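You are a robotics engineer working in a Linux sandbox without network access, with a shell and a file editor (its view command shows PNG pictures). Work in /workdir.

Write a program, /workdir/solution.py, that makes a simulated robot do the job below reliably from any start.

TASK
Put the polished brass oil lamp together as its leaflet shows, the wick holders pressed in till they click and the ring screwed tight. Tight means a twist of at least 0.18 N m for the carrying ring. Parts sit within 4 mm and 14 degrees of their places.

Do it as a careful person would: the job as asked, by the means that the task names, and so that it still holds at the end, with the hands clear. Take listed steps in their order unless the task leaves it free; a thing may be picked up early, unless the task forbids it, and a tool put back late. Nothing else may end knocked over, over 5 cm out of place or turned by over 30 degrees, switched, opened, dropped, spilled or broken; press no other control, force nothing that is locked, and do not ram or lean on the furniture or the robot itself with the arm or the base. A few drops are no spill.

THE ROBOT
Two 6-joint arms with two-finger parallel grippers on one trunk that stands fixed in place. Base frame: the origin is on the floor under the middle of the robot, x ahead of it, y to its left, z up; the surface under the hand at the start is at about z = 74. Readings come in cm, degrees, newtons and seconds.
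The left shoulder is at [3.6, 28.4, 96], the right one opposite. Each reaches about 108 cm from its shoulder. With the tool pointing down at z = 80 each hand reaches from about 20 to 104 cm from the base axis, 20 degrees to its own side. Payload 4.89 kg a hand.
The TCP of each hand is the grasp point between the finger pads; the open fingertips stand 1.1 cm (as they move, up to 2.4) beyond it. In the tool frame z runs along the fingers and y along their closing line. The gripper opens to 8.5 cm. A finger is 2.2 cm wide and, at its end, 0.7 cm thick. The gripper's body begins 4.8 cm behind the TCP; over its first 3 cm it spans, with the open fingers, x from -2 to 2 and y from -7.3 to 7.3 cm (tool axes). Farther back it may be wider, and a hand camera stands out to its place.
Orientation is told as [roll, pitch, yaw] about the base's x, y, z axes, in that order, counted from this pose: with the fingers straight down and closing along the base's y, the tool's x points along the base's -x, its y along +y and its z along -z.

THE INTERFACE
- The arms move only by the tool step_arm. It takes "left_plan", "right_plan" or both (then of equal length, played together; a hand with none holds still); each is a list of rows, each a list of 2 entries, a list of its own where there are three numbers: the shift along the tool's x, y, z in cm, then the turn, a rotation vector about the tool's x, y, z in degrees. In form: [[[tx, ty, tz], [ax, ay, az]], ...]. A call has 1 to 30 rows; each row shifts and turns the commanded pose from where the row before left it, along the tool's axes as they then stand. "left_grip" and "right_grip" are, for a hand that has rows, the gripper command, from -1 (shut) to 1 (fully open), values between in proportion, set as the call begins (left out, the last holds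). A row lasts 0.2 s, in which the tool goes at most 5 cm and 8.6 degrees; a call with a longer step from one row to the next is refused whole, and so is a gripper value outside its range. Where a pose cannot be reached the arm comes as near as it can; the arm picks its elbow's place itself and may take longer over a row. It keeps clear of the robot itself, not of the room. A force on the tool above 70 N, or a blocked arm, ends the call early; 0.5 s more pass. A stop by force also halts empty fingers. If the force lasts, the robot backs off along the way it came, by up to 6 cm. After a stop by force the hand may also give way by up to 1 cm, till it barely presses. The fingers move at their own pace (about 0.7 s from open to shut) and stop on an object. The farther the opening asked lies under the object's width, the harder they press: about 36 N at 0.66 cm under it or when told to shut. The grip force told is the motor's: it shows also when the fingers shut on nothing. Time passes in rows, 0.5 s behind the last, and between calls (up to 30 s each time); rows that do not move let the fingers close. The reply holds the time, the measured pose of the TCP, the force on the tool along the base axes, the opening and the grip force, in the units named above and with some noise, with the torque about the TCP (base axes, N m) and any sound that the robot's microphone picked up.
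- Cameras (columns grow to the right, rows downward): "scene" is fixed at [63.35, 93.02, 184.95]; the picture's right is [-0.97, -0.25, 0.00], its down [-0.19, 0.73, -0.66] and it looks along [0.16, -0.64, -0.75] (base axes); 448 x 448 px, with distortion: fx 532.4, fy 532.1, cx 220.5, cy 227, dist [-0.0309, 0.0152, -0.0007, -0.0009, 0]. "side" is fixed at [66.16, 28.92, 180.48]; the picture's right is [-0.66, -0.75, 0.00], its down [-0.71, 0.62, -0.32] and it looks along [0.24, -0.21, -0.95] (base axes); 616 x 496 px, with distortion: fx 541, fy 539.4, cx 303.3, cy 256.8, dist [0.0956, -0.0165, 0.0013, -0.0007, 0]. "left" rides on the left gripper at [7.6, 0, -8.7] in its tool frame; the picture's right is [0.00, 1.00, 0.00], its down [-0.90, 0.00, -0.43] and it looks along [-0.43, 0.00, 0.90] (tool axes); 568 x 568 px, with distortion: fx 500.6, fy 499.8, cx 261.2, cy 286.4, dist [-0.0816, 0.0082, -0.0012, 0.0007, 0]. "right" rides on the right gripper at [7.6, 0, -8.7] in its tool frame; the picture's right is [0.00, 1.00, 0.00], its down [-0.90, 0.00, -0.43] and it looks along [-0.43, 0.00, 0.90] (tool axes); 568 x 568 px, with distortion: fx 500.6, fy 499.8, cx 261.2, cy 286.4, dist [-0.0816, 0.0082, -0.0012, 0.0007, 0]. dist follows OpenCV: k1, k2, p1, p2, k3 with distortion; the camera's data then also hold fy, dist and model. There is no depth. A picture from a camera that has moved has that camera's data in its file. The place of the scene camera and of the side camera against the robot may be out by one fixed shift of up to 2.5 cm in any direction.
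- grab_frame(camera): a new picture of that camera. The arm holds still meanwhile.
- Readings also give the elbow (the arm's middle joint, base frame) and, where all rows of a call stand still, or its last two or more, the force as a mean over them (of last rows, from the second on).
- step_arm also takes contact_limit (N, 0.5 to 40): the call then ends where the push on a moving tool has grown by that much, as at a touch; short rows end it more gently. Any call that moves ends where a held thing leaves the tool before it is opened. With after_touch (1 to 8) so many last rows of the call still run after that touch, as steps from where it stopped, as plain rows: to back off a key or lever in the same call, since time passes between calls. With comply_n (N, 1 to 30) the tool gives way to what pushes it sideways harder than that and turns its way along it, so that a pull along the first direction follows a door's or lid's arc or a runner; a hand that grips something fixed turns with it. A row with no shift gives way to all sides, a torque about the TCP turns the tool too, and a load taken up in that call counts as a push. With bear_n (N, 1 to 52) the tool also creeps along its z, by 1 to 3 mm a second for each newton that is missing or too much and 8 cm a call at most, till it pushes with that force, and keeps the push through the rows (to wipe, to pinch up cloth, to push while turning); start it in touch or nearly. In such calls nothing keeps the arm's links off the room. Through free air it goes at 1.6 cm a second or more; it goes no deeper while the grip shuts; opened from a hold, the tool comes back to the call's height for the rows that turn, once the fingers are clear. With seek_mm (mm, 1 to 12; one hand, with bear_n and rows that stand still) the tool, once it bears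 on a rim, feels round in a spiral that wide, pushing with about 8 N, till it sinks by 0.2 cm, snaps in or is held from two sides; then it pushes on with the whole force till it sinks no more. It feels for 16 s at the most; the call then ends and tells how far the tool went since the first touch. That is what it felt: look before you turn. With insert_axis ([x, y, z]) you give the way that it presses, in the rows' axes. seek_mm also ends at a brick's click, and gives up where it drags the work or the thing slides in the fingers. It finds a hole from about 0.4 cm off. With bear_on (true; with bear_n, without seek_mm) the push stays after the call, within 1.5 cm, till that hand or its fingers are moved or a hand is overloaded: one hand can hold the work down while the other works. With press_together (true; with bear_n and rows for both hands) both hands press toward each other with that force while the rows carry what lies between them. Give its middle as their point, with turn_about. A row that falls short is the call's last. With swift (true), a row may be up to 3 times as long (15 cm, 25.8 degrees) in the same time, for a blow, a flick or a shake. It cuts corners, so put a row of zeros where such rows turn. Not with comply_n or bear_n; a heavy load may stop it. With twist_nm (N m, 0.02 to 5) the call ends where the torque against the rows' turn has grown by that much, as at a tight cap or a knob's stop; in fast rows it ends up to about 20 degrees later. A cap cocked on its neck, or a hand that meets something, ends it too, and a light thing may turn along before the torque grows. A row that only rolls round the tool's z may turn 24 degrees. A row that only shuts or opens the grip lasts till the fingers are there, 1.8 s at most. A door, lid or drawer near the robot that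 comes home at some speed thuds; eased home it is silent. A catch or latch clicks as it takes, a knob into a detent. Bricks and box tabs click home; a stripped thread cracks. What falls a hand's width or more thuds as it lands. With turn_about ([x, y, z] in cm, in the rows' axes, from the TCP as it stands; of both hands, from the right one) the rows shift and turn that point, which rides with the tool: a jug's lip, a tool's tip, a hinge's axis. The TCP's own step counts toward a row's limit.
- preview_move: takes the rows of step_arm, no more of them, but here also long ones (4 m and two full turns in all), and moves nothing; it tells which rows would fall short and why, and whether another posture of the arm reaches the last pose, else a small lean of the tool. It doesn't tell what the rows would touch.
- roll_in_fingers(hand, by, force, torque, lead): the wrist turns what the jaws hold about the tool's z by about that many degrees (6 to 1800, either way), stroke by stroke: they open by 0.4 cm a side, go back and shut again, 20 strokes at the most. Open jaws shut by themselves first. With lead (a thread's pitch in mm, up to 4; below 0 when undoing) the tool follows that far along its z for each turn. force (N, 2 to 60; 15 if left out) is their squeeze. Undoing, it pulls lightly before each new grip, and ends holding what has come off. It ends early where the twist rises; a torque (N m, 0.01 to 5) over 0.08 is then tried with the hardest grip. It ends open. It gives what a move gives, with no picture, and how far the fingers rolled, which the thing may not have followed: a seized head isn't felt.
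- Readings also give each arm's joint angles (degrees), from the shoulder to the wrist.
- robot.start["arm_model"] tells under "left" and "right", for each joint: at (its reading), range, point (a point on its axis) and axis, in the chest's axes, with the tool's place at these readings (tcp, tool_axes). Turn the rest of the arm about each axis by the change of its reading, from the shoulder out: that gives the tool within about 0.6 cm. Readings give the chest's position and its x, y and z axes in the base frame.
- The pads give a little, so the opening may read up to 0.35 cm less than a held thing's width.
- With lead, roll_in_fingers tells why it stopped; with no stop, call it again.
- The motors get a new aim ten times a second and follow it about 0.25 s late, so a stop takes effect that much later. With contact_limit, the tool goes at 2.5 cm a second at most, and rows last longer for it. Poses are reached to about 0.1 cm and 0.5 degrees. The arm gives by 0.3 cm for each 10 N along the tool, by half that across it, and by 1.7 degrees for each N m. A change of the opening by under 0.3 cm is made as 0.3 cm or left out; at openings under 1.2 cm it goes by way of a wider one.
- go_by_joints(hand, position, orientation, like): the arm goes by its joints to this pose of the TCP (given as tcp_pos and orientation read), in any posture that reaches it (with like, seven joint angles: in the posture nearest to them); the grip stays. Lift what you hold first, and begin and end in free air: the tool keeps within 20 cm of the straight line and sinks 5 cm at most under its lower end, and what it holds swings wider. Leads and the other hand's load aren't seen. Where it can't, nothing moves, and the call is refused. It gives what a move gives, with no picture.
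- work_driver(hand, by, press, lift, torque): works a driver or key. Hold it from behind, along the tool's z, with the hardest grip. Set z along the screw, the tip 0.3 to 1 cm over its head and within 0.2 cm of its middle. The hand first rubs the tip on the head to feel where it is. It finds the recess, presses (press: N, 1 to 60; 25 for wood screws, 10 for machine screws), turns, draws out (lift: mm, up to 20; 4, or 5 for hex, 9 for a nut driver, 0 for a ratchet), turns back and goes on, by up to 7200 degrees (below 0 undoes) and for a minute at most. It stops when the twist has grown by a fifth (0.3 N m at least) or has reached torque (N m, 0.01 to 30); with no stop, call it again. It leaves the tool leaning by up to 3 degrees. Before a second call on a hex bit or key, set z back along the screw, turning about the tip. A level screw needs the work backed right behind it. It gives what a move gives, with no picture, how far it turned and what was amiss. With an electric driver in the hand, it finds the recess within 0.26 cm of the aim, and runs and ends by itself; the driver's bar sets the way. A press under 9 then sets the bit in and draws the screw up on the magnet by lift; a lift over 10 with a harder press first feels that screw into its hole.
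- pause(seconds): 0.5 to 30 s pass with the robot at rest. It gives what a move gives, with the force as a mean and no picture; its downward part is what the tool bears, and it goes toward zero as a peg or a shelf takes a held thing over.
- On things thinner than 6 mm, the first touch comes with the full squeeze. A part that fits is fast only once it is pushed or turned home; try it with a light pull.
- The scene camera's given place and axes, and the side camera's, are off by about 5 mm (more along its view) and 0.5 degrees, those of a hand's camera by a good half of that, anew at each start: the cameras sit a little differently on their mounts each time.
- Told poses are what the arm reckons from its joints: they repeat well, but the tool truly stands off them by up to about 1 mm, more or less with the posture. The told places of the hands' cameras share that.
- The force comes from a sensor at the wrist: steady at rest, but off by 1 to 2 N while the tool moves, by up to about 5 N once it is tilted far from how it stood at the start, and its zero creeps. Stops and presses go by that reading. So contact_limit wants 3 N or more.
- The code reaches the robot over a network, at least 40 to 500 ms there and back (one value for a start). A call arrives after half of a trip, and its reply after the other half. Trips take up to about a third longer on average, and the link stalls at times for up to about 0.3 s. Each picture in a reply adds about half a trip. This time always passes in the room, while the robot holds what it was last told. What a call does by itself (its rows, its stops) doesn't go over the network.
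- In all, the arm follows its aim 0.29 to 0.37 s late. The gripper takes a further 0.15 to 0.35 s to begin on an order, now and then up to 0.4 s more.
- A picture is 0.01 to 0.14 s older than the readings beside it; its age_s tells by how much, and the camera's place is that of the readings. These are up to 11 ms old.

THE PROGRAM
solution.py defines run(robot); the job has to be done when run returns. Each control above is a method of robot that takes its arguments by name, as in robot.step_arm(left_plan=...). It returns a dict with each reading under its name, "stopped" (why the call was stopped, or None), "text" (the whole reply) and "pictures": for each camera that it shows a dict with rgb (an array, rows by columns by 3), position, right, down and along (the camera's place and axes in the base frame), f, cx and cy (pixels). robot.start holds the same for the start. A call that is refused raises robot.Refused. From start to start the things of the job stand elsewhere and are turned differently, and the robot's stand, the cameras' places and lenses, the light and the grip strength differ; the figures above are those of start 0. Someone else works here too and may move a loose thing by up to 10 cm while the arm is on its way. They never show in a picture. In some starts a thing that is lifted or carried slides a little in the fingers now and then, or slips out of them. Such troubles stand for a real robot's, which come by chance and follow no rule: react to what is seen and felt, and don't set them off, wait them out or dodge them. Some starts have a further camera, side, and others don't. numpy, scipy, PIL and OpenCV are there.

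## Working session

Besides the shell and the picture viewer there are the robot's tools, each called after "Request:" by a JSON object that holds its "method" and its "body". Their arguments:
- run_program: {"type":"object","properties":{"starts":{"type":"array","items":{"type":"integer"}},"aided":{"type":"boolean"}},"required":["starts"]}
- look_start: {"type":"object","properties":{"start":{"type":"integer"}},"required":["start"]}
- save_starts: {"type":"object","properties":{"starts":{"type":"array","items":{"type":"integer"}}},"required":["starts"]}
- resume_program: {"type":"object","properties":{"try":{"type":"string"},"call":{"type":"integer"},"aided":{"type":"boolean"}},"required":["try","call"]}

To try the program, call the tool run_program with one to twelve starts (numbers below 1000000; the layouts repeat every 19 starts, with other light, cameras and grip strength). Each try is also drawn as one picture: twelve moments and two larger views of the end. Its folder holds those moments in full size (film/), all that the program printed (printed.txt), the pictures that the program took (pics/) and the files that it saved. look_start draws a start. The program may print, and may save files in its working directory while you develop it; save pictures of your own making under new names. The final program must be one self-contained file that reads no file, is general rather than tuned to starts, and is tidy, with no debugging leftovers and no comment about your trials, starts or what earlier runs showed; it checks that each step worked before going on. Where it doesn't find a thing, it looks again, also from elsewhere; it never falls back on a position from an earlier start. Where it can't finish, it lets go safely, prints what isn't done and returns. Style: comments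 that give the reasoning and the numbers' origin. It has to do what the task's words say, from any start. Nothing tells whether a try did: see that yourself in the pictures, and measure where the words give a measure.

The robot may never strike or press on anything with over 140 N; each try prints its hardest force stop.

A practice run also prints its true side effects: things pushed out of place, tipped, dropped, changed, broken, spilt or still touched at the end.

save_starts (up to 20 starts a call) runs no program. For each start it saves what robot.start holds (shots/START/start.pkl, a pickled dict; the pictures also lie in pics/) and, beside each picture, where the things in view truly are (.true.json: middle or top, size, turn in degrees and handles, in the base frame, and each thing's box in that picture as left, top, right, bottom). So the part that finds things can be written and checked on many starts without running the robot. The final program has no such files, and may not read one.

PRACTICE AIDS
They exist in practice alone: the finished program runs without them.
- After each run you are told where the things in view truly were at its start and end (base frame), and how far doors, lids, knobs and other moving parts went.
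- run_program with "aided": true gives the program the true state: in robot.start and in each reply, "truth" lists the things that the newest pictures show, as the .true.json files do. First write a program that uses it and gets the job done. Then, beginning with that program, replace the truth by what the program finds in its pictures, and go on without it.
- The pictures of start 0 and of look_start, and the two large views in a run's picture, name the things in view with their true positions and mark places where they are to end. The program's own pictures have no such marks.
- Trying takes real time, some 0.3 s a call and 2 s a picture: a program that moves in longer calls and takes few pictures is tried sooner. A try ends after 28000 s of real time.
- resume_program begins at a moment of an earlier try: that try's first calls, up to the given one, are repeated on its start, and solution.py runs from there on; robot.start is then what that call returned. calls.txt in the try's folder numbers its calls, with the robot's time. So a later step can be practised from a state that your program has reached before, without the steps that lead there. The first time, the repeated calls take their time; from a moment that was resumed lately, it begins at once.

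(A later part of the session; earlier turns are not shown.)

```bash
cd /workdir/dev; cat m8_bench.py
```

```text
# ------------------------------------------------------------------ the bench: knowing and moving

EVERYTHING = [FOOT, *STACK, WICK, WICK, WICK, WICK, SHADE, SHADE, BLOCK, RACK]
OTHER = {'left': 'right', 'right': 'left'}
PARK = {hand: pose((48, 52 * SIDE[hand], 106), DOWN) for hand in HANDS}      # off the table's near corners
ROD_TURNS = range(45, 135, 5)        # of the square rod's four like turns, those that let the shades go on unturned
CLEARING = {hand: pose((60, 20 * SIDE[hand], 104), DOWN) for hand in HANDS}  # where the wrist can turn freely


def aimed(point, heading, dip, away):
    """The tool pose whose camera looks at the point along this heading, dipping by so much, from so far."""
    R = tool_axes(heading, 90 - dip - 25.7)
    return pose(point - R @ apply(CAMERA, away * Z), R)


def on_rod(foot, kind):
    return Place(foot, pose((0, 0, SEAT[kind])), 0 if kind is RING else kind.spin, ROD_TIP - SEAT[kind], kind is RING)


def sockets(font):
    return [Place(font, pose((x, y, SOCKET_TOP - PEG)), 0, PEG) for x in (-SOCKET, SOCKET) for y in (-SOCKET, SOCKET)]


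class Bench:
    """What is known of the table, and the moves and looks that keep it up to date."""

    def __init__(self, robot):
        self.arms = Arms(robot)
        self.mounts = {hand: Thing() for hand in HANDS}
        self.table = 74.0                      # as the task tells it; the survey refines it
        self.things, self.lamp, self.leaflet = [], [], np.zeros((0, 3))
        self.last_seen = vec(78, 0, self.table)        # where a search begins

    def all(self, kind):
        return [thing for thing in self.things if thing.kind is kind]

    def loose(self):
        return [t for t in self.things if t.kind.grips and not t.hand and t not in self.lamp]

    def missing(self):
        """The kinds that are not accounted for. At first the shades are sought in their rack."""
        kinds = list(EVERYTHING)
        for thing in self.things:
            kinds.remove(thing.kind)
        return [FULL_RACK if kind is RACK else kind for kind in kinds if kind is not SHADE or RACK not in kinds]

    def free_places(self, kind, hosts):
        """The places for this kind on these things that no part takes up."""
        places = []
        for host in hosts:
            if host.kind is FOOT and kind in STACK[len(self.lamp) - 1:len(self.lamp)]:
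                places += [on_rod(host, kind)]
            elif host.kind is FONT and kind is WICK:
                places += sockets(host)
            elif host.kind is BRACKET and kind is SHADE:
                places += [Place(host, pose((x, 0, SLOT_TOP - TAB), turn(Z, 90)), 180, TAB) for x in (-SLOT, SLOT)]
            elif host.kind is RACK and kind is SHADE:
                places += [Place(host, local, 180, TAB) for local in IN_RACK]
        return [p for p in places if all(t.hand or norm(t.T[:3, 3] - p.pose()[:3, 3]) > 1 for t in self.all(kind))]

    def adopt(self, things):
        for thing in things:
            self.things.append(thing)
            if thing.kind is FOOT:
                thing.T = pose(thing.T[:3, 3], turn(Z, 90 + wrap(heading_of(thing.T[:3, 0]), 90)))
                self.lamp = [thing]
            elif thing.kind is FULL_RACK:
                thing.kind = RACK
                self.things += [Thing(SHADE, place.pose(), place) for place in self.free_places(SHADE, [thing])]

    def lose(self, thing):
        middle = apply(self.arms.tool(thing.hand), thing.middle) if thing.hand else thing.middle
        self.last_seen = vec(*middle[:2], self.table)
        self.things.remove(thing)
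        thing.hand = None

    def held(self, hand):
        return next((thing for thing in self.things if thing.hand == hand), None)

    def room(self, without=(), more=()):
        return Room(self.table, np.vstack([np.zeros((1, 3)), self.leaflet, *more] + [
            apply(t.T, t.kind.mesh.skin) for t in self.things if not t.hand and t not in without]))

    def look(self, hand):
        return self.arms.picture(hand, self.mounts[hand])

    def travel(self, hand, goal, room, opening=None):
        """Takes a hand to a pose if there is a free way, and tells whether there was. The fingers keep still
        on the way, for things may pass between them: they get their new opening before it or after it."""
        arms, load = self.arms, self.held(hand)
        points = apply(load.T, load.kind.mesh.skin[::3]) if load else None
        width = round(arms.opening(hand), 1)
        # A hand that touches something leaves upward, the way that it came.
        for _ in range(2):
            if room.spare(None, arms.tool(hand), width, points) < TOUCHING:
                arms.follow(hand, [shifted(arms.tool(hand), 1.5 * Z)], step=0.5, contact_limit=8)
        change = opening is not None and abs(opening - width) > 0.2
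        first = change and min(room.spare(None, arms.tool(hand), w) for w in np.linspace(width, opening, 4).round(1)) > 0.3
        way = find_way(room, hand, arms.tool(hand), arms.joints(hand), goal, opening if first else width, points)
        if not way:
            return False
        if first:
            arms.grip(hand, opening)
        arms.go(hand, way)
        if change and not first:
            arms.grip(hand, opening)
        return True

    def room_for(self, hand, margin=3.0):
        """The room with the other arm in it."""
        return self.room(more=[shell(OTHER[hand], self.arms.joints(OTHER[hand]), margin)])

    def park(self, hand):
        return norm((self.arms.tool(hand) - PARK[hand])[:3, 3]) < 2 or self.travel(hand, PARK[hand], self.room_for(hand))

    def move(self, hand, goal, opening=None, down=0.0):
        """Takes a hand to a pose by a free way. The other arm makes room if it is in the way of
        that pose or of the one so far down from it."""
        other = OTHER[hand]
        around = Room(0, shell(other, self.arms.joints(other), 3.0))
        if min(around.spare(hand, T, FULL_OPEN) for T in (goal, shifted(goal, -down * Z))) > 1:
            if self.travel(hand, goal, self.room_for(hand), opening):
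                return
        if not (self.park(other) or (self.park(hand) and self.park(other))):
            raise Trouble(f'the {other} hand is in the way')
        room = self.room_for(hand)
        if not (self.travel(hand, goal, room, opening)
                or (self.travel(hand, CLEARING[hand], room) and self.travel(hand, goal, room, opening))):
            raise Trouble(f'no free way for the {hand} hand')

    def look_from(self, hand, poses, room):
        """A picture from the first of these poses that an empty hand can get to, or None."""
        for T in poses:
            if room.spare(hand, T, FULL_OPEN) > 1.5:
                if np.array_equal(T, self.arms.tool(hand)) or self.travel(hand, T, room, FULL_OPEN):
                    return self.look(hand)
        return None

    def watch(self, point, worker, down):
        """A picture of the point from the idle hand, across the line of sight of the worker's own
        camera, which tells depth poorly. None if that hand finds no place."""
        arms, hand, tool = self.arms, OTHER[worker], self.arms.tool(worker)
        postures = [arms.joints(worker), joints_for(worker, shifted(tool, -down * Z))]
        room = self.room(more=[shell(worker, q, 4.0) for q in postures if q is not None])
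        lamp = np.vstack([apply(t.T, t.kind.mesh.skin) for t in self.lamp])
        brass = cKDTree(lamp)
        solid = cKDTree(np.vstack([lamp, apply(tool, gripper_mesh(round(arms.opening(worker), 1), False).skin[::3])]))
        steps = np.arange(2.5, 15, 0.7)[:, None]
        own = heading_of(point - apply(tool, CAMERA[:3, 3]))
        now = arms.tool(hand)

        def cost(T):
            camera = T @ CAMERA
            local, sight = apply(inverse(camera), point), unit(point - camera[:3, 3])
            # Nothing should hide the point, and brass shows no outline against brass.
            hidden, backed = (tree.query(point + way * steps * sight, distance_upper_bound=1)[0].min() < 0.7
                              for tree, way in ((solid, -1), (brass, 1)))
            return (abs(abs(wrap(heading_of(sight) - own, 180)) - 70) / 40 + norm(local) / 40 - sight[2] + 2 * hidden
                    + 0.8 * backed + strain(hand, T) + max(angle_between(local, Z) - 14, 0) - 0.4 * (T is now))

        options = [now] + [aimed(point, heading, dip, away) for heading in range(-150, 151, 15)
                           for dip in (15, 25, 40) for away in (30, 38, 46)]
        ranked = sorted(((cost(T), T) for T in options), key=lambda pair: pair[0])
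        return self.look_from(hand, [T for value, T in ranked[:60] if value < 6], room)

    def glance(self, point, heading, dip=62):
        """A picture of the point from about this direction, by whichever empty hand can take it, or None."""
        arms = self.arms
        for hand in sorted((h for h in HANDS if not self.held(h)), key=lambda h: norm(arms.tool(h)[:3, 3] - point)):
            poses = [aimed(point, heading + aside, dip - flatter, away) for flatter in (0, 12) for away in (38, 46)
                     for aside in (0, 25, -25)]
            poses = [T for T in poses if strain(hand, T) < 1]
            view = self.look_from(hand, poses, self.room_for(hand, 4.0))
            if poses and not view and self.park(OTHER[hand]):
                view = self.look_from(hand, poses, self.room_for(hand, 4.0))
            if view:
                return view
        return None

    def agreement(self, views):
        """The share of the lamp's outline that lies on edges in these pictures, and that of its worst part."""
        shares, counts = np.array([support(views, part, self.things) for part in self.lamp]).T
        return (shares @ counts + 20) / (counts.sum() + 40), shares[counts >= 60].min(initial=1)

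    def find_lamp(self, views, far=False):
        """The foot is loose. If these pictures don't show the lamp where it was, seeks it close by or,
        in pictures from afar, up to 11 cm around. Tells whether it was found elsewhere."""
        overall, worst = self.agreement(views)
        if worst > 0.55:
            return False
        parts = {t: t.T for t in self.lamp + [t for t in self.things if t.place and t.place.host in self.lamp]}
        # Without the bracket the lamp is all but round, and its turn can't be told.
        swing = 15 * any(part.kind is BRACKET for part in parts)
        for widely in (False, True) if far else (False,):
            if widely:
                clues = [Clue(view, [t for t in self.things if t not in parts]) for view in views]
                move = hunt(clues, self.lamp, self.lamp[0].middle, (11, 11, 0), (0, 0, 4 * swing))[0]
                for part in parts:
                    part.T = move @ part.T
            else:
                sweep(views, self.things, sliding(list(parts), 1.0, swing))
            fit(views, self.things, [sliding(list(parts), 0.3, 5)], (8, 5, 3, 2))
            print('  find_lamp', widely, round(overall, 2), round(worst, 2), np.round(self.agreement(views), 2), (self.lamp[0].T - parts[self.lamp[0]])[:3, 3], rotvec(self.lamp[0].T[:3, :3] @ parts[self.lamp[0]][:3, :3].T))
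            if self.agreement(views)[0] > max(overall + 0.08, 0.65):
                return True
            for part, T in parts.items():
                part.T = T
        return False

    def seek_lamp(self):
        """Finds the lamp anew, in pictures from afar and from several sides."""
        views = []
        for heading in (0, 60, -60, 30, -30):
            views += filter(None, [self.glance(self.lamp[0].middle, heading, 50)])
            if len(views) > 2 and (self.find_lamp(views, far=True) or self.agreement(views)[0] > 0.6):
                if all(part.kind is not BRACKET for part in self.lamp):
                    find_turn(views, self.lamp[0], self.things, ROD_TURNS)
                return
        raise Lost('the lamp is not seen where it stood')

    def is_seated(self, thing, view):
        """Whether the picture shows the part in its place, within 0.35 cm."""
        host = thing.place.host
        others = [t for t in self.things if t is not thing]
        # The camera takes the blame for what the host seems to be off.
        fit([view], others + [thing], [wobble(view, 0.15), Play(self.lamp if host in self.lamp else [host], np.eye(4), 0, 0)], (6, 3))
        if thing.kind is RING:
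            thing.T = thing.place.pose()
            find_turn([view], thing, others, range(0, 180, 4))
        copy = Thing(thing.kind, thing.T)
        fit([view], others, [Play([copy], thing.T, (0.04, 0.04, 0.2), (1.5, 1.5, 3 * bool(thing.kind.spin)))], (6, 3, 2))
        share, count = support([view], copy, others)
        print('  seated', thing.kind.name, (copy.T - thing.T)[:3, 3], round(share, 2), count)
        return share > 0.55 and count >= 20 and norm((copy.T - thing.T)[:3, 3]) < 0.35

    def recognise(self, views):
        """Takes note of the missing things that the last of these pictures shows. A part that slipped may
        have dropped into its place on the lamp, back into the rack, onto the table or onto something."""
        for kind in dict.fromkeys(self.missing()):
            for place in self.free_places(kind, self.lamp + self.all(RACK)):
                thing = Thing(kind, place.pose(), place)
                if kind in self.missing() and self.is_seated(thing, views[-1]):
                    self.things.append(thing)
        # It takes a second picture to tell whether a part lies flat on the table.
        for thing in detect(views[-1:], self.things, self.missing(), self.table):
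            fit(views, self.things, [sliding([thing], 0.3, 3)], (4, 2))
            shares = [share for share, count in (support([view], thing, self.things) for view in views) if count >= 20]
            print('  detected', thing.kind.name, thing.middle, np.round(shares, 2))
            if len(shares) > 1 and min(shares) > 0.68:
                self.adopt([thing])
        for kind in dict.fromkeys(self.missing()) if len(views) > 1 else ():
            thing = kind.grips and detect_anyhow(views, self.things, kind, self.table, self.leaflet)
            if thing:
                print('  anyhow', kind.name, thing.middle, angle_between(thing.T[:3, 2], Z))
                # On its thread or short of its click, a part stands a little high in its place.
                thing.place = next((place for place in self.free_places(kind, self.lamp) if thing.T[2, 2] > 0.97
                                    and norm(thing.T[:3, 3] - place.pose()[:3, 3]) < (0.9 if place.screwed else 0.4)), None)
                self.things.append(thing)

    def search(self, kinds):
        """Looks for what is missing until these kinds are found: from all sides where a part was
        last seen, then all over the table."""
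        spots = [vec(x, y, self.table) for x in (70, 95) for y in range(-44, 67, 22)]
        spots.sort(key=lambda spot: norm(spot - self.last_seen))
        looks = [(self.last_seen, heading, dip) for heading, dip in ((0, 62), (70, 62), (-70, 62), (-30, 40), (30, 40))]
        looks += [(spot, heading, 62) for spot in spots for heading in (-35, 35)]
        views = []
        for look in looks:
            if not set(kinds) & set(self.missing()):
                break
            view = self.glance(*look)
            if view:
                views = views[-2:] + [view]
                self.recognise(views)

    def notice(self, view):
        """Takes note of parts that were moved into this view. Tells whether there were any."""
        found = detect([view], self.things, [t.kind for t in self.loose()] + self.missing(), self.table)
        for new in found:
            stale = [t for t in self.loose() if t.kind is new.kind and looks_warm(view, t, self.things)[0] < 0.8]
            if stale and new.kind not in self.missing():
                self.things.remove(min(stale, key=lambda t: norm(t.middle - new.middle)))
            if new.kind in self.missing():
                self.adopt([new])
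        return bool(found)

    def survey(self):
        """Finds everything, and the errors of both cameras' mounts, from pictures taken high over the table."""
        views = []
        high = Room(self.table + 20, np.zeros((1, 3)))        # nothing that is unknown yet stands higher

        def visit(hand, T):
            while joints_for(hand, T) is None:
                T = shifted(T, -X)
            return self.travel(hand, T, high, FULL_OPEN)

        for hand, ys in (('left', (12, 33, 54)), ('right', (2, -17, -36))):
            if not visit(OTHER[hand], PARK[OTHER[hand]]):
                raise Lost(f'the {OTHER[hand]} hand is in the way')
            stops = [pose((x, y, self.table + 30), DOWN) for x, row in ((58, ys), (80, ys[::-1])) for y in row]
            # Views from three sides tell a shifted mount from shifted things.
            for heading, dip in ((-70, 39), (60, 39), (0, 84)):
                T = aimed(vec(78, 18 * SIDE[hand], self.table + 1), heading, dip, 38)
                stops.append(shifted(T, max(self.table + 27 - T[2, 3], 0) * Z))
            views += [self.look(hand) for T in stops if visit(hand, T)]
        wanted = self.missing()
        large = detect(views, [], [kind for kind in wanted if kind.mesh.radius > 4], self.table)
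        plays = [Play([mount], np.eye(4), 0.3, 0.3) for mount in self.mounts.values()]
        plays += [wobble(view) for view in views] + [sliding([thing], 1, 10) for thing in large]
        fit(views, large, plays, (14, 9, 5, 3))
        for foot in [thing for thing in large if thing.kind is FOOT]:
            find_turn(views, foot, large, ROD_TURNS)
        small = detect(views, large, [kind for kind in wanted if kind.mesh.radius <= 4], self.table)
        level = Play(large + small, np.eye(4), (0, 0, 0.1), 0)
        fit(views, large + small, plays + [sliding([thing], 1, 10) for thing in small] + [level], (4, 2, 2))
        self.table += level.frame[2, 3]
        self.leaflet = find_leaflet(views, self.table)
        self.adopt(large + small)
        self.search(self.missing())
        if not self.lamp:
            raise Lost('the lamp foot is nowhere to be seen')
```

```bash
cd /workdir/dev; cat m6_arms.py m7_plan.py
```

```text
# ------------------------------------------------------------------ moving

class Trouble(Exception):
    """A step did not go as planned; it is safe to look again and retry."""


class Lost(Exception):
    """The job can't be finished."""


class Arms:
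    """The robot's controls, in poses of the base frame."""

    def __init__(self, robot):
        self.robot, self.reply = robot, robot.start
        self.heard, self.unloaded = '', {}

    def call(self, control, **arguments):
        try:
            reply = getattr(self.robot, control)(**arguments)
        except self.robot.Refused as refusal:
            raise Trouble(f'{control} was refused: {refusal}')
        if 'left_tcp_pos' in reply:
            self.reply = reply
        self.heard += ' '.join(line for line in reply['text'].splitlines() if line.startswith('heard'))
        return reply

    def tool(self, hand):
        R = Rotation.from_euler('xyz', self.reply[hand + '_orientation'], degrees=True).as_matrix()
        return pose(self.reply[hand + '_tcp_pos'], R @ DOWN)

    def joints(self, hand):
        return np.delete(vec(*self.reply[hand + '_joint angles']), 2)     # the third of seven is a dummy

    def opening(self, hand):
        return self.reply[hand + '_opening']

    def force(self, hand):
        return vec(*self.reply.get(hand + '_mean force', self.reply[hand + '_force']))

    def tare(self, hand):
        """Notes the force reading in free air: its zero creeps, and shifts with the tool's tilt."""
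        self.unloaded[hand] = self.force(hand)

    def load(self, hand):
        return self.force(hand) - self.unloaded[hand]

    def rows(self, hand, rows, opening=None, **options):
        if opening is not None:
            options[hand + '_grip'] = float(np.clip(2 * opening / FULL_OPEN - 1, -1, 1))
        return self.call('step_arm', **{hand + '_plan': rows}, **options)['stopped']

    def hold_still(self, hand, count=2, opening=None, **options):
        return self.rows(hand, [[[0, 0, 0], [0, 0, 0]]] * count, opening, **options)

    def grip(self, hand, opening):
        self.hold_still(hand, 1, opening)
        # The gripper may begin late, so wait until it has come to rest.
        for _ in range(4):
            before = self.opening(hand)
            if opening > 0 and abs(before - opening) < 0.12:
                break
            self.hold_still(hand, 1)
            if abs(self.opening(hand) - before) < 0.03:
                break
        return self.opening(hand)

    def follow(self, hand, poses, step=3.5, swing=7.5, opening=None, **options):
        """Straight stretches through the poses, at most step cm and swing degrees a row.
        Tells why it was stopped, or None."""
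        rows, at = [], self.tool(hand)
        for goal in poses:
            way = max(norm(goal[:3, 3] - at[:3, 3]) / step, norm(rotvec(at[:3, :3].T @ goal[:3, :3])) / swing)
            count = max(1, int(np.ceil(way)))
            marks = [blend(at, goal, n / count) for n in range(count + 1)]
            for a, b in zip(marks, marks[1:]):
                move = inverse(a) @ b
                rows.append([move[:3, 3].tolist(), rotvec(move[:3, :3]).tolist()])
            at = goal
        for first in range(0, len(rows), 30):
            stopped = self.rows(hand, rows[first:first + 30], opening, **options)
            if stopped:
                return stopped
        return None

    def go(self, hand, poses, **options):
        """Like follow, for moves that must neither touch nor lose anything."""
        # Rows count from the commanded pose. If something had held the tool off that, the first try ends short.
        for way in (poses, poses[-1:]):
            stopped = self.follow(hand, way, **options)
            short = norm(self.tool(hand)[:3, 3] - poses[-1][:3, 3])
            if stopped or short > 3:
                break
            if short < 1:
                return
        raise Trouble(stopped or f'the {hand} hand fell short of its goal')

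    def rise(self, hand, by, step=1.5):
        self.go(hand, [shifted(self.tool(hand), by * Z)], step=step)

    def relieve(self, hand, force):
        """Shifts the aim of a tool that is in touch so that the force on it falls by about so much.
        The outstretched arm was measured to give 0.045 cm a newton upward and 0.02 sideways."""
        give = (vec(0.018, 0.018, 0.045) * force) @ self.tool(hand)[:3, :3]
        self.rows(hand, [[(give / 2).tolist(), [0, 0, 0]]] * 2 + [[[0, 0, 0], [0, 0, 0]]] * 2)

    def settle(self, hand, goal, within=0.05):
        """Brings the tool close to a pose in free air. The joints stick on tiny steps, so each
        correction is a hop that comes down from the same side."""
        for _ in range(4):
            error = inverse(goal) @ self.tool(hand)
            if norm((goal[:3, :3] @ error[:3, 3])[:2]) < within and norm(error[:3, 3]) < 0.25 \
                    and norm(rotvec(error[:3, :3])) < 0.6:
                break
            self.go(hand, [shifted(goal, vec(-0.25, 0.35, 0.5)), goal], step=0.35)

    def picture(self, hand, mount):
        return View(self.call('grab_frame', camera=hand)['pictures'][hand], hand, mount,
                    {h: self.tool(h) for h in HANDS}, {h: self.opening(h) for h in HANDS})


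def joint_way(hand, q0, q1):
    """Tool poses, at most a row apart, on the straight line between two sets of joint angles."""
    fine = [arm_pose(hand, q)[0] for q in np.linspace(q0, q1, 9)]
    way = max(max(norm(b[:3, 3] - a[:3, 3]) / 3.4, norm(rotvec(a[:3, :3].T @ b[:3, :3])) / 7.3)
              for a, b in zip(fine, fine[1:]))
    return [arm_pose(hand, q)[0] for q in np.linspace(q0, q1, int(np.ceil(8 * way)) + 1)[1:]]


def find_way(room, hand, start, q_start, goal, opening, load=None):
    """Poses from start to goal, or None: up, across and down again, as low as leaves good room.
    Going across by the joints keeps every pose in reach and turns the wrist the right way round."""
    base = SHOULDER * (1, SIDE[hand], 0)

    def raised(T, level):
        """T lifted to the level, and drawn toward the arm's base as far as its reach needs."""
        inward = unit((base - T[:3, 3]) * (1, 1, 0))
        for back in range(0, 30, 2):
            higher = shifted(T, max(level - T[2, 3], 0) * Z + back * inward)
            if joints_for(hand, higher) is not None:
                return higher
        return T

    def line(A, B):
        count = int(np.ceil(norm(B[:3, 3] - A[:3, 3]) / 3.0))
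        return [blend(A, B, n / count) for n in range(1, count + 1)]

    def finer(poses):
        return [T for A, B in zip(poses, poses[1:]) for T in (blend(A, B, 0.5), B)]

    def spare_at(T):
        # The hand may stand just beyond the drawn-in joint ranges, and has to get back from there.
        beyond = norm(T[:3, 3] - start[:3, 3]) < 2.5 and joints_for(hand, start) is None
        return min(room.spare(None if beyond else hand, T, opening, load), T[2, 3] - room.table - 2.6)

    def lack(poses):
        """How far a way falls short of the room wished for; infinite if it won't do. Near the two
        ends there can't be more room than they have; farther off 1.8 cm is wished for."""
        worst = 0.0
        for T in finer(poses):
            spare = spare_at(T)
            wished = min(1.8, *[end - 0.1 + 0.15 * norm(T[:3, 3] - E[:3, 3]) for E, end in ends])
            if spare < np.clip(wished - 0.6, TOUCHING, 0.3):
                return np.inf
            worst = max(worst, wished - spare)
        return worst

    def roomiest(choices):
        """Of pairs (choice, way) the first that lacks nothing, else the one that lacks least; or None."""
        best = (np.inf, None)
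        for choice, way in choices:
            best = min(best, (lack(way), choice), key=lambda pair: pair[0])
            if best[0] == 0:
                break
        return best[1]

    def step_out(T):
        """T itself, or a pose beside it if something overhangs it."""
        steps = [0 * X, -5 * T[:3, 2]] + [turn(Z, heading) @ (4, 0, 1) for heading in range(0, 360, 45)]
        outs = [shifted(T, step) for step in steps]
        out = roomiest((out, [T] + line(T, out) + line(out, raised(out, room.table + 21))) for out in outs)
        return T if out is None else out

    def ways(first, last):
        for height in (0, 12, 16, 21, 26, 31, 37):
            up, over = raised(first, room.table + height), raised(last, room.table + height)
            q0, q1 = joints_for(hand, up), joints_for(hand, over)
            if q1 is not None:
                way = (line(start, first) + line(first, up) + joint_way(hand, q_start if q0 is None else q0, q1)
                       + line(over, last) + line(last, goal)) or [goal]
                yield way, [start] + way

    ends = [(T, max(spare_at(T), 0)) for T in (start, goal)]
    way = roomiest(ways(start, goal)) or roomiest(ways(step_out(start), step_out(goal)))
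    # The arm cuts corners at speed, so a tight way is gone at half of it.
    return finer([start] + way) if way and lack([start] + way) > 0.3 else way


# ------------------------------------------------------------------ choosing grasps

class Place:
    """Somewhere to put a part: its pose on the host (None: in the base frame), the turn about the
    upright after which it fits again (0: any), and how deep it goes into or onto the host."""

    def __init__(self, host, local, spin, depth=0.0, screwed=False):
        self.host, self.local, self.spin, self.depth, self.screwed = host, local, spin, depth, screwed
        self.cost = 0.0                        # of the carries that are left from here on

    def suits(self, grip, T, held):
        """Whether a part that rests at T may be brought here in this grip."""
        if self.screwed:
            # The wrist's last joint does the screwing, so the tool has to be in line with the thread.
            bite = fingertip(grip.width) - apply(held, grip.point)[2]
            return grip.cost == 0 and held[2, 2] < -0.999 and norm(held[:2, 3]) < 0.15 and bite > 0.8
        lean = angle_between((self.pose() @ inverse(held))[:3, 2], -Z)
        return lean < 100 and not (grip.rough and abs(self.pose()[2, 2] - T[2, 2]) > 0.05)

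    def pose(self, angle=0):
        local = turned(self.local, turn(Z, angle), self.local[:3, 3])
        return self.host.T @ local if self.host else local


class Transfer:
    """One carry: the hand, its grip, the part's pose in the tool's axes, the opening on the way
    in and out, and the place with the part's turn on it."""

    def __init__(self, cost, hand, grip, held, opening, place, angle):
        self.cost, self.hand, self.grip, self.held, self.opening = cost, hand, grip, held, opening
        self.place, self.angle = place, angle

    def is_like(self, hand, held):
        return hand == self.hand and abs(angle_between(held[:3, 2], Z) - angle_between(self.held[:3, 2], Z)) < 6


RISE = 5.0          # a hand comes straight down from this far over its grasp, and leaves that way


def strain(hand, T):
    """How awkward a pose is for the arm: it grows near the joints' limits; infinite out of reach."""
    q = joints_for(hand, T)
    if q is None:
        return np.inf
    margin = np.minimum(q - JOINT_LOW, JOINT_HIGH - q)
    return (np.maximum(1 - margin / 20, 0) ** 2).sum() + abs(q[5]) / 500 + abs(q[4] - 90) / 400


def grasps(kind, T, table):
    """Ways to take a part that rests at T: (cost, grip, tool poses that are all alike to the part).
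    The fingers close along a line that is level, or nearly so on a part that leans on something."""
    upright = abs(T[2, 2]) > 0.999
    ways = []
    for grip in kind.grips:
        around = [turn(Z, angle) @ X for angle in range(0, 180, 15 if abs(T[2, 2]) > 0.7 else 180)]
        lines = [side * T[:3, :3] @ line for line in grip.lines or around for side in (1, -1)]
        lines = [line for line in lines if abs(line[2]) < (0.25 if grip.rough else 0.5)]
        point, tip = apply(T, grip.point), fingertip(grip.width)
        corners = np.array([(x, y, tip) for x in (-1.1, 1.1) for y in (-grip.width / 2, grip.width / 2)])
        # Where on the pad the contact may lie: across it, and how far behind its tip.
        across, bite = (a.ravel() for a in np.meshgrid(np.linspace(-0.9, 0.9, 19), np.arange(0.2, 2.7, 0.04)))
        contacts = np.c_[across, 0 * across, tip - bite]
        costs = grip.cost + 0.3 / np.minimum(bite, 1.1 - np.abs(across)) + 0.1 * bite + 0.05 * np.abs(across)
        for alike in [lines] if upright and lines else [[line] for line in lines]:
            bank = 0 if upright or grip.rough else np.degrees(np.arcsin(alike[0][2]))
            for lean in range(-64, 65, 4):
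                axes = [tool_axes(heading_of(line) - 90, lean, bank) for line in alike]
                pads = point + (corners - contacts[:, None]) @ axes[0].T
                fits = (apply(inverse(T), pads)[..., 2].min(1) >= grip.floor) & (pads[..., 2].min(1) >= table + 0.09)
                # Beside the best hold, some at the pads' rims for tight corners and a deep one for far places.
                for n in {np.where(some, costs, np.inf).argmin() for some in (
                        fits, *[fits & part for part in (bite < 0.5, bite > 2.5, across < -0.75, across > 0.75)])
                        if some.any()}:
                    ways.append((costs[n] + abs(lean) / 150 + abs(bank) / 40, grip, [pose(point - R @ contacts[n], R) for R in axes]))
    return sorted(ways, key=lambda way: way[0])


def easiest(hand, tools, rise, width, opening, rooms):
    """Of these tool poses the one that suits the arm and leaves good room, shut and on the
    way up with the fingers open: its cost (infinite if there is none) and its number."""
    choice = (np.inf, 0)
    for cost, n in sorted((strain(hand, tool), n) for n, tool in enumerate(tools)):
        if cost >= choice[0]:
            break
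        spare = rooms[-1].spare(hand, tools[n], width)
        for room in rooms:
            spare = min(spare, room.column(hand, tools[n], rise, opening)) if spare >= 0 else spare
        if spare >= 0:
            choice = min(choice, (cost + 0.6 * max(0.6 - spare, 0) + strain(hand, shifted(tools[n], rise * Z)) / 2, n))
    return choice


def easiest_take(hand, grip, tools, rooms):
    """Cost, tool pose and opening for one of these like grasps, as wide open as there is room; or None."""
    for slack in (2.2, 1.2, 0.7):
        opening = min(grip.width + slack, FULL_OPEN)
        cost, n = easiest(hand, tools, RISE, grip.width, opening, rooms)
        if cost < np.inf:
            return cost + 0.6 / slack, tools[n], opening
    return None


def is_handy(kind, T, room):
    """Whether there is a fair choice of firm grasps for a part at T."""
    rooms = (Room(room.table, apply(T, kind.mesh.skin)), room)
    takes = (easiest_take(hand, grip, tools, rooms)
             for _, grip, tools in grasps(kind, T, room.table) if not grip.rough for hand in HANDS)
    return len(list(itertools.islice(filter(None, takes), 8))) == 8


def best_transfer(kind, T, places, room, failed=(), enough=0.6):
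    """An easy single carry of a part from T to one of the places, or None. The room holds
    everything but the part. Grasps like those of failed carries count as harder."""
    rooms = (Room(room.table, apply(T, kind.mesh.skin)), room)
    best = None
    for cost, grip, tools in grasps(kind, T, room.table):
        if best and cost + enough + min(place.cost for place in places) >= best.cost:
            break
        suited = [place for place in places if place.suits(grip, T, inverse(tools[0]) @ T)]
        for hand in HANDS if suited else ():
            take = easiest_take(hand, grip, tools, rooms)
            if not take:
                continue
            taking, tool, opening = take
            held = inverse(tool) @ T
            taking += cost + 0.7 * sum(other.is_like(hand, held) for other in failed)
            for place in suited:
                if not best or taking + place.cost < best.cost:
                    angles = range(0, 360, place.spin or 15)
                    putting, n = easiest(hand, [place.pose(angle) @ inverse(held) for angle in angles],
                                         place.depth + 1.5, grip.width, opening, (room,))
                    if taking + putting + place.cost < (best.cost if best else np.inf):
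                        best = Transfer(taking + putting + place.cost, hand, grip, held, opening, place, angles[n])
    return best


def free_spots(room, radius, near, count=3):
    """Clear spots on the table where both hands work well, the roomiest and nearest first."""
    spots = np.array([(x, y, room.table) for x in range(68, 88, 2) for y in range(-34, 46, 2)], float)
    clear = cKDTree(room.points[:, :2]).query(spots[:, :2])[0] - radius
    merit = np.minimum(clear, 9) - 0.06 * norm(spots - near) - 0.08 * np.abs(spots[:, 1]) - 0.05 * spots[:, 0]
    chosen = []
    for n in np.argsort(-merit):
        if clear[n] > 2.5 and len(chosen) < count and all(norm(spots[n] - spot) > 12 for spot in chosen):
            chosen.append(spots[n])
    return chosen


def stands_at(spot, kind):
    """The places in which a part can be left on this spot of the table."""
    for rest in kind.rests:
        spin = kind.spin if abs(rest[2, 2]) > 0.999 else 360
        for heading in range(0, spin or 1, 30):
            yield Place(None, pose(spot, turn(Z, heading)) @ rest, spin)


def detour(thing, goals, room, failed, count):
    """The first carry of a route to the goals on which the part is put down and taken anew
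    so many times, or None."""
    kind = thing.kind
    for spot in free_spots(room, kind.mesh.radius, thing.middle):
        targets = goals
        for _ in range(count):
            stands = list(stands_at(spot, kind))
            for stand in stands:
                onward = targets and best_transfer(kind, stand.pose(), targets, room, enough=1.1)
                stand.cost = onward.cost if onward else np.inf
            targets = sorted((stand for stand in stands if stand.cost < np.inf), key=lambda stand: stand.cost)[:8]
        transfer = targets and best_transfer(kind, thing.T, targets, room, failed)
        if transfer:
            return transfer
    return None
```

```bash
cd /workdir/dev; cat m0_head.py m2_parts.py m4_robot.py
```

```text
"""Put the brass oil lamp together as its leaflet shows.

Leaflet: 1 foot, 2 baluster, 3 drip pan, 4 shade bracket, 5 oil font, 6 font lid,
7 carrying ring (screwed on), 8 four wick holders (pressed in), 9 two shades.

The parts are found with the hand cameras by fitting the outlines of small mesh models.
Each grasp is chosen by trying hands, headings and leans against a model of the arm and
of what stands on the table. Units: cm, degrees, newtons; base frame unless said otherwise.
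"""
import contextlib
import functools
import itertools

import cv2
import numpy as np
from scipy import ndimage
from scipy.spatial import cKDTree
from scipy.spatial.transform import Rotation

X, Y, Z = np.eye(3)
HANDS = ('left', 'right')


# ------------------------------------------------------------------ poses (4 x 4 matrices)

def vec(*values):
    return np.array(values, float)


def norm(v):
    return np.linalg.norm(v, axis=-1)


def unit(v):
    return np.asarray(v, float) / np.maximum(norm(v), 1e-12)[..., None]


def wrap(angle, period=360.0):
    return (angle + period / 2) % period - period / 2


def heading_of(v):
    return np.degrees(np.arctan2(v[1], v[0]))


def angle_between(a, b):
    return np.degrees(np.arccos(np.clip(unit(a) @ unit(b), -1, 1)))


def turn(axis, degrees=1.0):
    """Rotation matrix for the rotation vector axis * degrees."""
    return cv2.Rodrigues(np.radians(np.asarray(axis, float) * degrees))[0]


def rotvec(R):
    return Rotation.from_matrix(R).as_rotvec(degrees=True)


def pose(p=(0, 0, 0), R=np.eye(3)):
    T = np.eye(4)
    T[:3, :3], T[:3, 3] = R, p
    return T


def inverse(T):
    return pose(-T[:3, :3].T @ T[:3, 3], T[:3, :3].T)


def apply(T, points):
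    return np.asarray(points, float) @ T[:3, :3].T + T[:3, 3]


def shifted(T, by):
    return pose(T[:3, 3] + by, T[:3, :3])


def turned(T, R, about):
    return pose(about + R @ (T[:3, 3] - about), R @ T[:3, :3])


def blend(A, B, share):
    """The pose that lies this share of the way from A to B."""
    return pose(A[:3, 3] + share * (B[:3, 3] - A[:3, 3]),
                A[:3, :3] @ turn(rotvec(A[:3, :3].T @ B[:3, :3]), share))


# ------------------------------------------------------------------ the parts
# Sizes were measured from close pictures. Each part's own z runs up its axis as it sits on
# the lamp, from its underside.

class Grip:
    """Where the pads meet a part: the point, the width there, the closing lines (None: any line
    across the axis) and the level (own z) that the pads must stay above. In a rough grip the
    part may turn, so it only serves for carries that don't tilt it."""

    def __init__(self, point, width, lines=None, floor=0.1, cost=0.0, rough=False):
        self.point, self.width, self.lines, self.floor = vec(*point), width, lines, floor
        self.cost, self.rough = cost, rough


def slanted(*angles, about=Y):
    """Closing lines at these angles to a part's own x, which is level while it rests."""
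    return [turn(about, sign * angle) @ X for angle in angles for sign in (1, -1)]


class Kind:
    """A sort of thing. spin is the turn about its axis that changes nothing (0: any turn);
    leans are the tilts of that axis at which it can rest on the table."""

    def __init__(self, name, pieces, spin, grips=(), leans=(0,)):
        self.name, self.pieces, self.mesh, self.spin, self.grips = name, pieces, Mesh(*pieces), spin, grips
        self.rests = [self.resting(lean) for lean in leans]

    def resting(self, lean):
        """Its pose with its middle over the origin and its lowest point at z = 0."""
        R = turn(X, lean)
        middle = R @ self.mesh.middle
        return pose((-middle[0], -middle[1], -(self.mesh.corners @ R[2]).min()), R)


def lug(x, y):
    """The steel plate and screw by which block and rack are fixed to the table."""
    return [box(0.9, 0.9, 0, 0.2, x, y, NOTHING), box(0.35, 0.35, 0.2, 0.45, x, y, NOTHING)]


ROD_TIP = 19.0                       # top of the rod over the table
SOCKET, SOCKET_TOP = 4.0, 3.4        # the font's sockets lie at (+-4, +-4), their mouths this high
PEG = 0.8                            # length of a wick holder's peg
WICK_SHOULDER = 2.2                  # level of its shoulder, on which the wick stands
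THREAD = 0.55                        # the ring's thread takes this far over its seat
SLOT, SLOT_TOP = 7.6, 1.4            # the bracket's slots lie this far out, their mouths this high
TAB = 1.35                           # length of a shade's tab, up to its collar
BLOCK_HOLES, BLOCK_TOP = (-6, -2, 2, 6), 1.5
RACK_SLOTS, RACK_TOP = (-2.8, 2.8), 1.65

FOOT = Kind('lamp foot', [
    lathe([(6.68, 0), (6.68, 0.33), (4.5, 1.38), (1.6, 2.3), (1.47, 2.31), (1.47, 2.65)], n=56),
    loft([rectangle(0.4, 0.4, 2), rectangle(0.4, 0.4, 17.2), rectangle(0.22, 0.22, 18.0)], BRASS),
    lathe([(0.25, 17.8), (0.25, ROD_TIP - 0.1), (0.2, ROD_TIP - 0.04)], n=12)], 90)
BALUSTER = Kind('baluster', [
    lathe([(1.47, 0), (1.47, 0.43), (1.0, 0.85), (1.53, 1.5), (1.72, 2.15), (1.45, 3.06), (1.03, 4.0),
           (1.39, 4.2), (1.39, 4.6)]),
    patch(circle(0.62, 4.61), HOLE), patch(circle(0.62, -0.01)[::-1], HOLE)],
    0, [Grip((0, 0, 2.15), 3.45)], (0, 83, 97))
PAN = Kind('drip pan', [
    lathe([(5.26, 0), (6.15, 0.58), (6.15, 0.86), (5.0, 0.3)], n=56),
    lathe([(1.15, 0), (1.15, 1.8)]), patch(circle(0.62, 1.81), HOLE)],
    0, [Grip((0, 0, 1.45), 2.3, floor=0.55)])
BRACKET = Kind('shade bracket', [
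    lathe([(1.2, 0), (1.2, 1.4)]), box(7.2, 0.28, 0.04, 0.96), patch(rectangle(0.45, 0.45, 1.41), HOLE),
    *[piece for x in (-SLOT, SLOT) for piece in (
        box(0.64, 0.94, 0, SLOT_TOP - 0.03, x), patch(rectangle(0.26, 0.55, SLOT_TOP - 0.02, x), HOLE))]],
    180, [Grip((0, 0, 0.95), 2.4, [Y], floor=0.15),
          Grip((0, 0, 0.95), 2.4, slanted(60, about=Z), floor=0.15, cost=1.5, rough=True),
          Grip((0, 0, 1.1), 2.4, slanted(45, 32, about=Z), floor=0.7, cost=2.5, rough=True)])
FONT = Kind('oil font', [
    lathe([(1.85, 0), (2.3, 0.8), (2.81, 1.58), (2.88, 2.4), (2.51, 3.6)], n=32),
    patch(circle(2.19, 3.61, n=32), OIL), patch(circle(0.9, 3.62), BRASS), patch(rectangle(0.44, 0.44, 3.63), HOLE),
    *[placed(piece, pose(R=turn(Z, angle))) for angle in (45, 135, 225, 315) for piece in (
        lathe([(0.58, 2.0), (0.86, 2.47), (0.86, 3.28), (0.97, SOCKET_TOP)], SOCKET * 2 ** 0.5),
        patch(circle(0.34, SOCKET_TOP + 0.01, SOCKET * 2 ** 0.5, n=16), HOLE),
        bar((2.4, 0, 1.55), (4.8, 0, 1.37), 0.48), bar((4.7, 0, 1.32), (5.55, 0, 1.7), 0.46))]],
    90, [Grip((0, 0, 2.1), 5.8, [X, Y], floor=0.5)])
LID = Kind('font lid', [
    lathe([(2.42, 0), (2.42, 0.7), (0.93, 1.78), (1.33, 2.39), (1.41, 3.03), (1.0, 3.8), (1.08, 3.91),
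           (1.08, 4.2)], n=32),
    patch(circle(0.62, 4.21), HOLE), patch(circle(0.62, -0.01)[::-1], HOLE)],
    0, [Grip((0, 0, 2.85), 2.8, floor=1.5)], (0, 114))
RING = Kind('carrying ring', [
    lathe([(1.28, 0), (1.28, 0.97), (0.75, 1.07), (0.65, 1.5)]), hoop(1.7, 0.33, 3.33)],
    180, [Grip((0, 0, 3.33), 4.0, [X], floor=0.3), Grip((0, 0, 0.55), 2.55, [X], floor=-2, cost=1.5),
          Grip((0, 0, 3.33), 4.0, slanted(20, 35), floor=-2, cost=1.5, rough=True)], (104, 0))
WICK = Kind('wick holder', [
    lathe([(0.2, 0), (0.29, 0.1), (0.29, PEG)], n=16), lathe([(0.73, PEG + 0.02), (0.73, 1.88), (0.36, 2.2)]),
    lathe([(0.25, 2.2), (0.25, 2.78), (0.11, 3.1)], material=COTTON, n=12)],
    0, [Grip((0, 0, 1.55), 1.5, floor=PEG + 0.24), Grip((0, 0, 1.3), 1.5, floor=-2, cost=0.3),
        Grip((0, 0, 1.35), 1.8, slanted(20), floor=-2, cost=1.5, rough=True),
        Grip((0, 0, 1.45), 2.4, slanted(40), floor=-2, cost=2.5, rough=True),
        Grip((0, 0, 1.55), 3.1, [Z] + slanted(75), floor=-2, cost=3.5, rough=True)], (90,))
SHIELD = ((0.84, 2.18), (2.46, 4.03), (2.49, 7.28), (1.36, 7.09))       # half of a shade's outline
SHADE = Kind('lamp shade', [
    *[loft([[(x, y, z) for x, z in outline[::-1]] for y in (-0.1, 0.1)], BRASS) for outline in (
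        [*SHIELD, *[(-x, z) for x, z in SHIELD[::-1]]], [(1.36, 7.09), (0, 8.67), (-1.36, 7.09)])],
    box(0.74, 0.36, TAB, 2.29), box(0.48, 0.18, 0, TAB)],
    180, [Grip((0, 0, 7.2), 0.2, [Y], floor=5.0), Grip((0, 0, 6.2), 4.96, [X], floor=3.0, cost=1.0)], (90,))
BLOCK = Kind('wooden block', [
    box(8, 1.6, 0, BLOCK_TOP, material=WOOD), *[patch(circle(0.38, BLOCK_TOP + 0.01, x), HOLE) for x in BLOCK_HOLES],
    *[piece for x in (-8.85, 8.85) for piece in lug(x, 0)]], 180)
RACK = Kind('shade rack', [
    box(1.8, 4.5, 0, RACK_TOP, material=WOOD), *[piece for y in (-5.35, 5.35) for piece in lug(0, y)]], 180)
IN_RACK = [pose((0, y, 0.3)) for y in RACK_SLOTS]
FULL_RACK = Kind('rack with the shades', RACK.pieces + [placed(p, T) for T in IN_RACK for p in SHADE.pieces], 180)

STACK = (BALUSTER, PAN, BRACKET, FONT, LID, RING)           # the leaflet's order, steps 2 to 7
SEAT = dict(zip(STACK, 2.6 + np.cumsum([0, 4.6, 1.8, 1.4, 3.6, 4.2])))     # collar plus the parts' heights


# ------------------------------------------------------------------ the arm and the gripper

DOWN = np.diag([-1.0, 1.0, -1.0])        # tool axes with the fingers straight down
FULL_OPEN = 8.5
# Hand camera in the tool's axes; it looks 25.7 degrees across the fingers.
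CAMERA = pose((7.6, 0, -8.7), turn(Y, -25.7) @ turn(Z, 90))
# Link lengths as robot.start['arm_model'] gives them; the arms are mirror images.
UPPER_ARM, FOREARM, WRIST_ASIDE, WRIST_LINK, TOOL_LENGTH = 42.5, 39.2, 13.4, 10.0, 24.2
SHOULDER = vec(6, 42, 96)
SIDE = {'left': 1, 'right': -1}
# Joint ranges, drawn in from the stops, the straight elbow and the folded wrist.
JOINT_LOW, JOINT_HIGH = vec(-100, -60, 9, -30, 26, -170), vec(100, 105, 150, 255, 154, 170)


def tool_axes(heading, lean, bank=0):
    """Fingers pointing down, then leant toward the heading. Lean above 0 puts the camera underneath;
    bank is the slope of the closing line."""
    return turn(Z, heading) @ turn(X, bank) @ turn(Y, -lean) @ DOWN


def wrist_axes(hand):
    return np.array([[-1, 0, 0], [0, 0, -SIDE[hand]], [0, -SIDE[hand], 0]], float)


def joints_for(hand, T):
    """The six joint angles for a tool pose (elbow up, wrist as at the start), or None."""
    side = SIDE[hand]
    wrist = T[:3, 3] - TOOL_LENGTH * T[:3, 2] - SHOULDER * (1, side, 1)
    out = np.hypot(wrist[0], wrist[1])
    if out < 2 * WRIST_ASIDE:
        return None
    swing = heading_of(wrist) + side * np.degrees(np.arcsin(WRIST_ASIDE / out))
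    plane = turn(Z, swing)
    wrist, z = wrist @ plane, T[:3, 2] @ plane
    tip = np.degrees(np.arccos(np.clip(-side * z[1], -1, 1)))
    pitch = np.arctan2(-z[0], -z[2])
    ahead, up = wrist[0] - WRIST_LINK * np.cos(pitch), wrist[2] + WRIST_LINK * np.sin(pitch)
    cosine = (ahead ** 2 + up ** 2 - UPPER_ARM ** 2 - FOREARM ** 2) / (2 * UPPER_ARM * FOREARM)
    if abs(cosine) > 1:
        return None
    elbow = np.arccos(cosine)
    lift = np.arctan2(ahead, up) - np.arctan2(FOREARM * np.sin(elbow), UPPER_ARM + FOREARM * np.cos(elbow))
    roll = (plane @ turn(Y, np.degrees(pitch)) @ turn(X, side * tip)).T @ T[:3, :3] @ wrist_axes(hand).T
    q = vec(-side * swing, *np.degrees([lift, elbow, lift + elbow - pitch]), tip,
            np.degrees(np.arctan2(roll[0, 2], roll[0, 0])))
    return q if np.all((q >= JOINT_LOW) & (q <= JOINT_HIGH)) else None


def arm_pose(hand, q):
    """The tool pose for these joint angles, and the arm as balls (x, y, z, radius)."""
    side = SIDE[hand]
    plane = turn(Z, -side * q[0])
    inward = -side * plane[:, 1]
    elbow = SHOULDER * (1, side, 1) + plane @ turn(Y, q[1]) @ Z * UPPER_ARM + 0.7 * inward
    first = elbow + plane @ turn(Y, q[1] + q[2]) @ Z * FOREARM
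    second = first + (WRIST_ASIDE - 0.7) * inward
    link = plane @ turn(Y, q[1] + q[2] - q[3])
    third = second + WRIST_LINK * link[:, 0]
    R = link @ turn(X, side * q[4]) @ turn(Y, q[5]) @ wrist_axes(hand)
    tubes = ((elbow, first, 9, 5.5), (first - inward, second, 4, 4.6),
             (second - 3 * link[:, 0], third, 4, 4.6), (third - 3 * R[:, 2], third + 8 * R[:, 2], 4, 4.4))
    balls = np.vstack([np.c_[np.linspace(a, b, n), np.full(n, r)] for a, b, n, r in tubes])
    return pose(third + TOOL_LENGTH * R[:, 2], R), balls


def shell(hand, q, margin):
    """Points this far outside an arm and its gripper, to keep the other arm off it."""
    T, balls = arm_pose(hand, q)
    gripper = vec((0, 0, -12, 6), (8, 0, -10, 2.5), (0, 4, -5, 4), (0, -4, -5, 4), (0, 0, 0.5, 4))
    upper = np.linspace(SHOULDER * (1, SIDE[hand], 1), balls[0, :3], 8) - SIDE[hand] * WRIST_ASIDE * turn(
        Z, -SIDE[hand] * q[0])[:, 1]
    balls = np.vstack([balls, np.c_[apply(T, gripper[:, :3]), gripper[:, 3]], np.c_[upper, np.full(8, 7.5)]])
    rays = unit(np.random.default_rng(0).normal(size=(120, 3)))
    return (balls[:, None, :3] + rays * (balls[:, None, 3:] + margin)).reshape(-1, 3)


def fingertip(opening):
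    """How far the fingertips stand beyond the TCP: they swing on links 5.75 cm long."""
    return np.sqrt(5.75 ** 2 - (3.7 - (FULL_OPEN - opening) / 2) ** 2) - 3.3


def gripper_boxes(opening):
    """The gripper as boxes (pose, half sizes, rounding) in the tool's axes; the pads come first."""
    inner, tip = opening / 2, fingertip(opening)

    def link(a, b, half_x, r):
        a, b = vec(0, *a), vec(0, *b)
        return pose((a + b) / 2, np.c_[X, np.cross(unit(b - a), X), unit(b - a)]), (half_x - r, 0, norm(b - a) / 2), r

    one_side = [
        (pose((0, inner + 0.37, tip - 1.87)), (1.1, 0.37, 1.87), 0),
        (pose((0, inner + 0.95, tip - 2.3)), (0.75, 0.25, 1.9), 0),
        link((inner + 0.8, tip - 4.2), (inner + 2.5, tip - 4.4), 1.7, 0.65),
        link((inner + 2.5, tip - 4.4), (6.0, -6.4 - 0.26 * opening), 1.5, 0.7),
        link((inner + 0.8, tip - 4.2), (1.3, -7.7), 1.95, 0.6)]
    mirror = np.diag([1.0, -1, 1, 1])
    return [part for T, half, r in one_side for part in ((T, half, r), (mirror @ T @ mirror, half, r))] + [
        (pose((0, 0, -7.3)), (1.5, 3.3, 2.0), 0.5),                       # palm
        (pose((0, 0, -13.0)), (0.9, 0.9, 0.9), 2.9),                      # housing
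        (pose((-4.7, 0, -10.1)), (1.2, 1.6, 2.2), 0),                     # plug on its back
        (pose((8.2, 0, -9.9), turn(Y, -25.7)), (1.3, 1.3, 1.3), 0),       # camera
        (pose((5.3, 0, -11.4), turn(Y, -25.7)), (2.2, 0.5, 0.5), 0)]      # its stalk


@functools.lru_cache(None)
def gripper_mesh(opening, fingers_only):
    """The gripper as something that hides things; its own camera has only the fingers in view."""
    return Mesh(*[placed(box(h[0] + r, h[1] + r, -h[2] - r, h[2] + r, material=BLACK), T)
                  for T, h, r in gripper_boxes(opening)[:10 if fingers_only else None]])


TOUCHING = -0.15        # with this much spare room the fingers all but touch something


class Room:
    """The table top and the points of all that stands on it: tells how much room a pose leaves."""

    # Least gaps: fingers to things and to the table, gripper's body, arm, carried part.
    FINGER_GAP, TABLE_GAP, BODY_GAP, ARM_GAP, LOAD_GAP = 0.2, 0.03, 0.55, 1.5, 0.7

    def __init__(self, table, points):
        self.table, self.points, self.tree = table, points, cKDTree(points)
        self.shapes, self.known = {}, {}

    def spare(self, hand, T, opening, load=None):
        """Room (cm, 2 at most) beyond the least gaps; below 0 the pose won't do.
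        Without a hand, the arm and its reach are left out."""
        key = (hand, opening, np.round(T[:3] + 1e-4, 2).tobytes())
            spare = self.arm_spare(hand, T) if hand else 2.0
            self.known[key] = spare if spare < -1 else min(spare, self.gripper_spare(T, opening))
        spare = self.known[key]
        if load is not None:
            points = apply(T, load)
            nearest = self.tree.query(points, distance_upper_bound=3.0)[0].min()
            spare = min(spare, min(nearest, points[:, 2].min() - self.table) - self.LOAD_GAP)
        return spare

    def arm_spare(self, hand, T):
        q = joints_for(hand, T)
        if q is None:
            return -9.0
        balls = arm_pose(hand, q)[1]
        arm = np.minimum(self.tree.query(balls[:, :3], distance_upper_bound=10)[0], balls[:, 2] - self.table)
        # The hand, its camera included, has to stay off its own forearm and first wrist joint.
        own = norm(balls[:11, None, :3] - apply(T, [(8.2, 0, -9.9), (0, 5, -6), (0, -5, -6)])) - balls[:11, 3:]
        spare = min((arm - balls[:, 3]).min() - self.ARM_GAP, own.min() - 4.0, 2.0)
        return max(spare, spare / 2)           # these gaps are wide, so a shortfall counts half

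    def gripper_spare(self, T, opening):
        if opening not in self.shapes:
            self.shapes[opening] = [np.array(column, float) for column in zip(*gripper_boxes(opening))]
        frames, half, rounding = self.shapes[opening]
        frames = T @ frames
        low = frames[:, 2, 3] - (np.abs(frames[:, 2, :3]) * half).sum(1) - rounding - self.table
        if low[:4].min() < self.TABLE_GAP:
            return low[:4].min() - self.TABLE_GAP
        spare = min(low[4:].min() - self.BODY_GAP, 2.0)
        reach = norm(half) + rounding + 2.5
        for n, near in enumerate(self.tree.query_ball_point(frames[:, :3, 3], reach, return_sorted=False)):
            if near and spare > -0.2:
                outside = np.abs((self.points[near] - frames[n, :3, 3]) @ frames[n, :3, :3]) - half[n]
                gap = norm(np.maximum(outside, 0)).min() - rounding[n]
                spare = min(spare, gap - (self.FINGER_GAP if n < 4 else self.BODY_GAP))
        return spare

    def column(self, hand, T, rise, opening):
        """Least spare room on the straight way up from T."""
        spare = 2.0
        for height in np.linspace(0, rise, int(np.ceil(rise / 2.0)) + 1):
            spare = min(spare, self.spare(hand, shifted(T, height * Z), opening))
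            if spare < 0:
                break
        return spare
```

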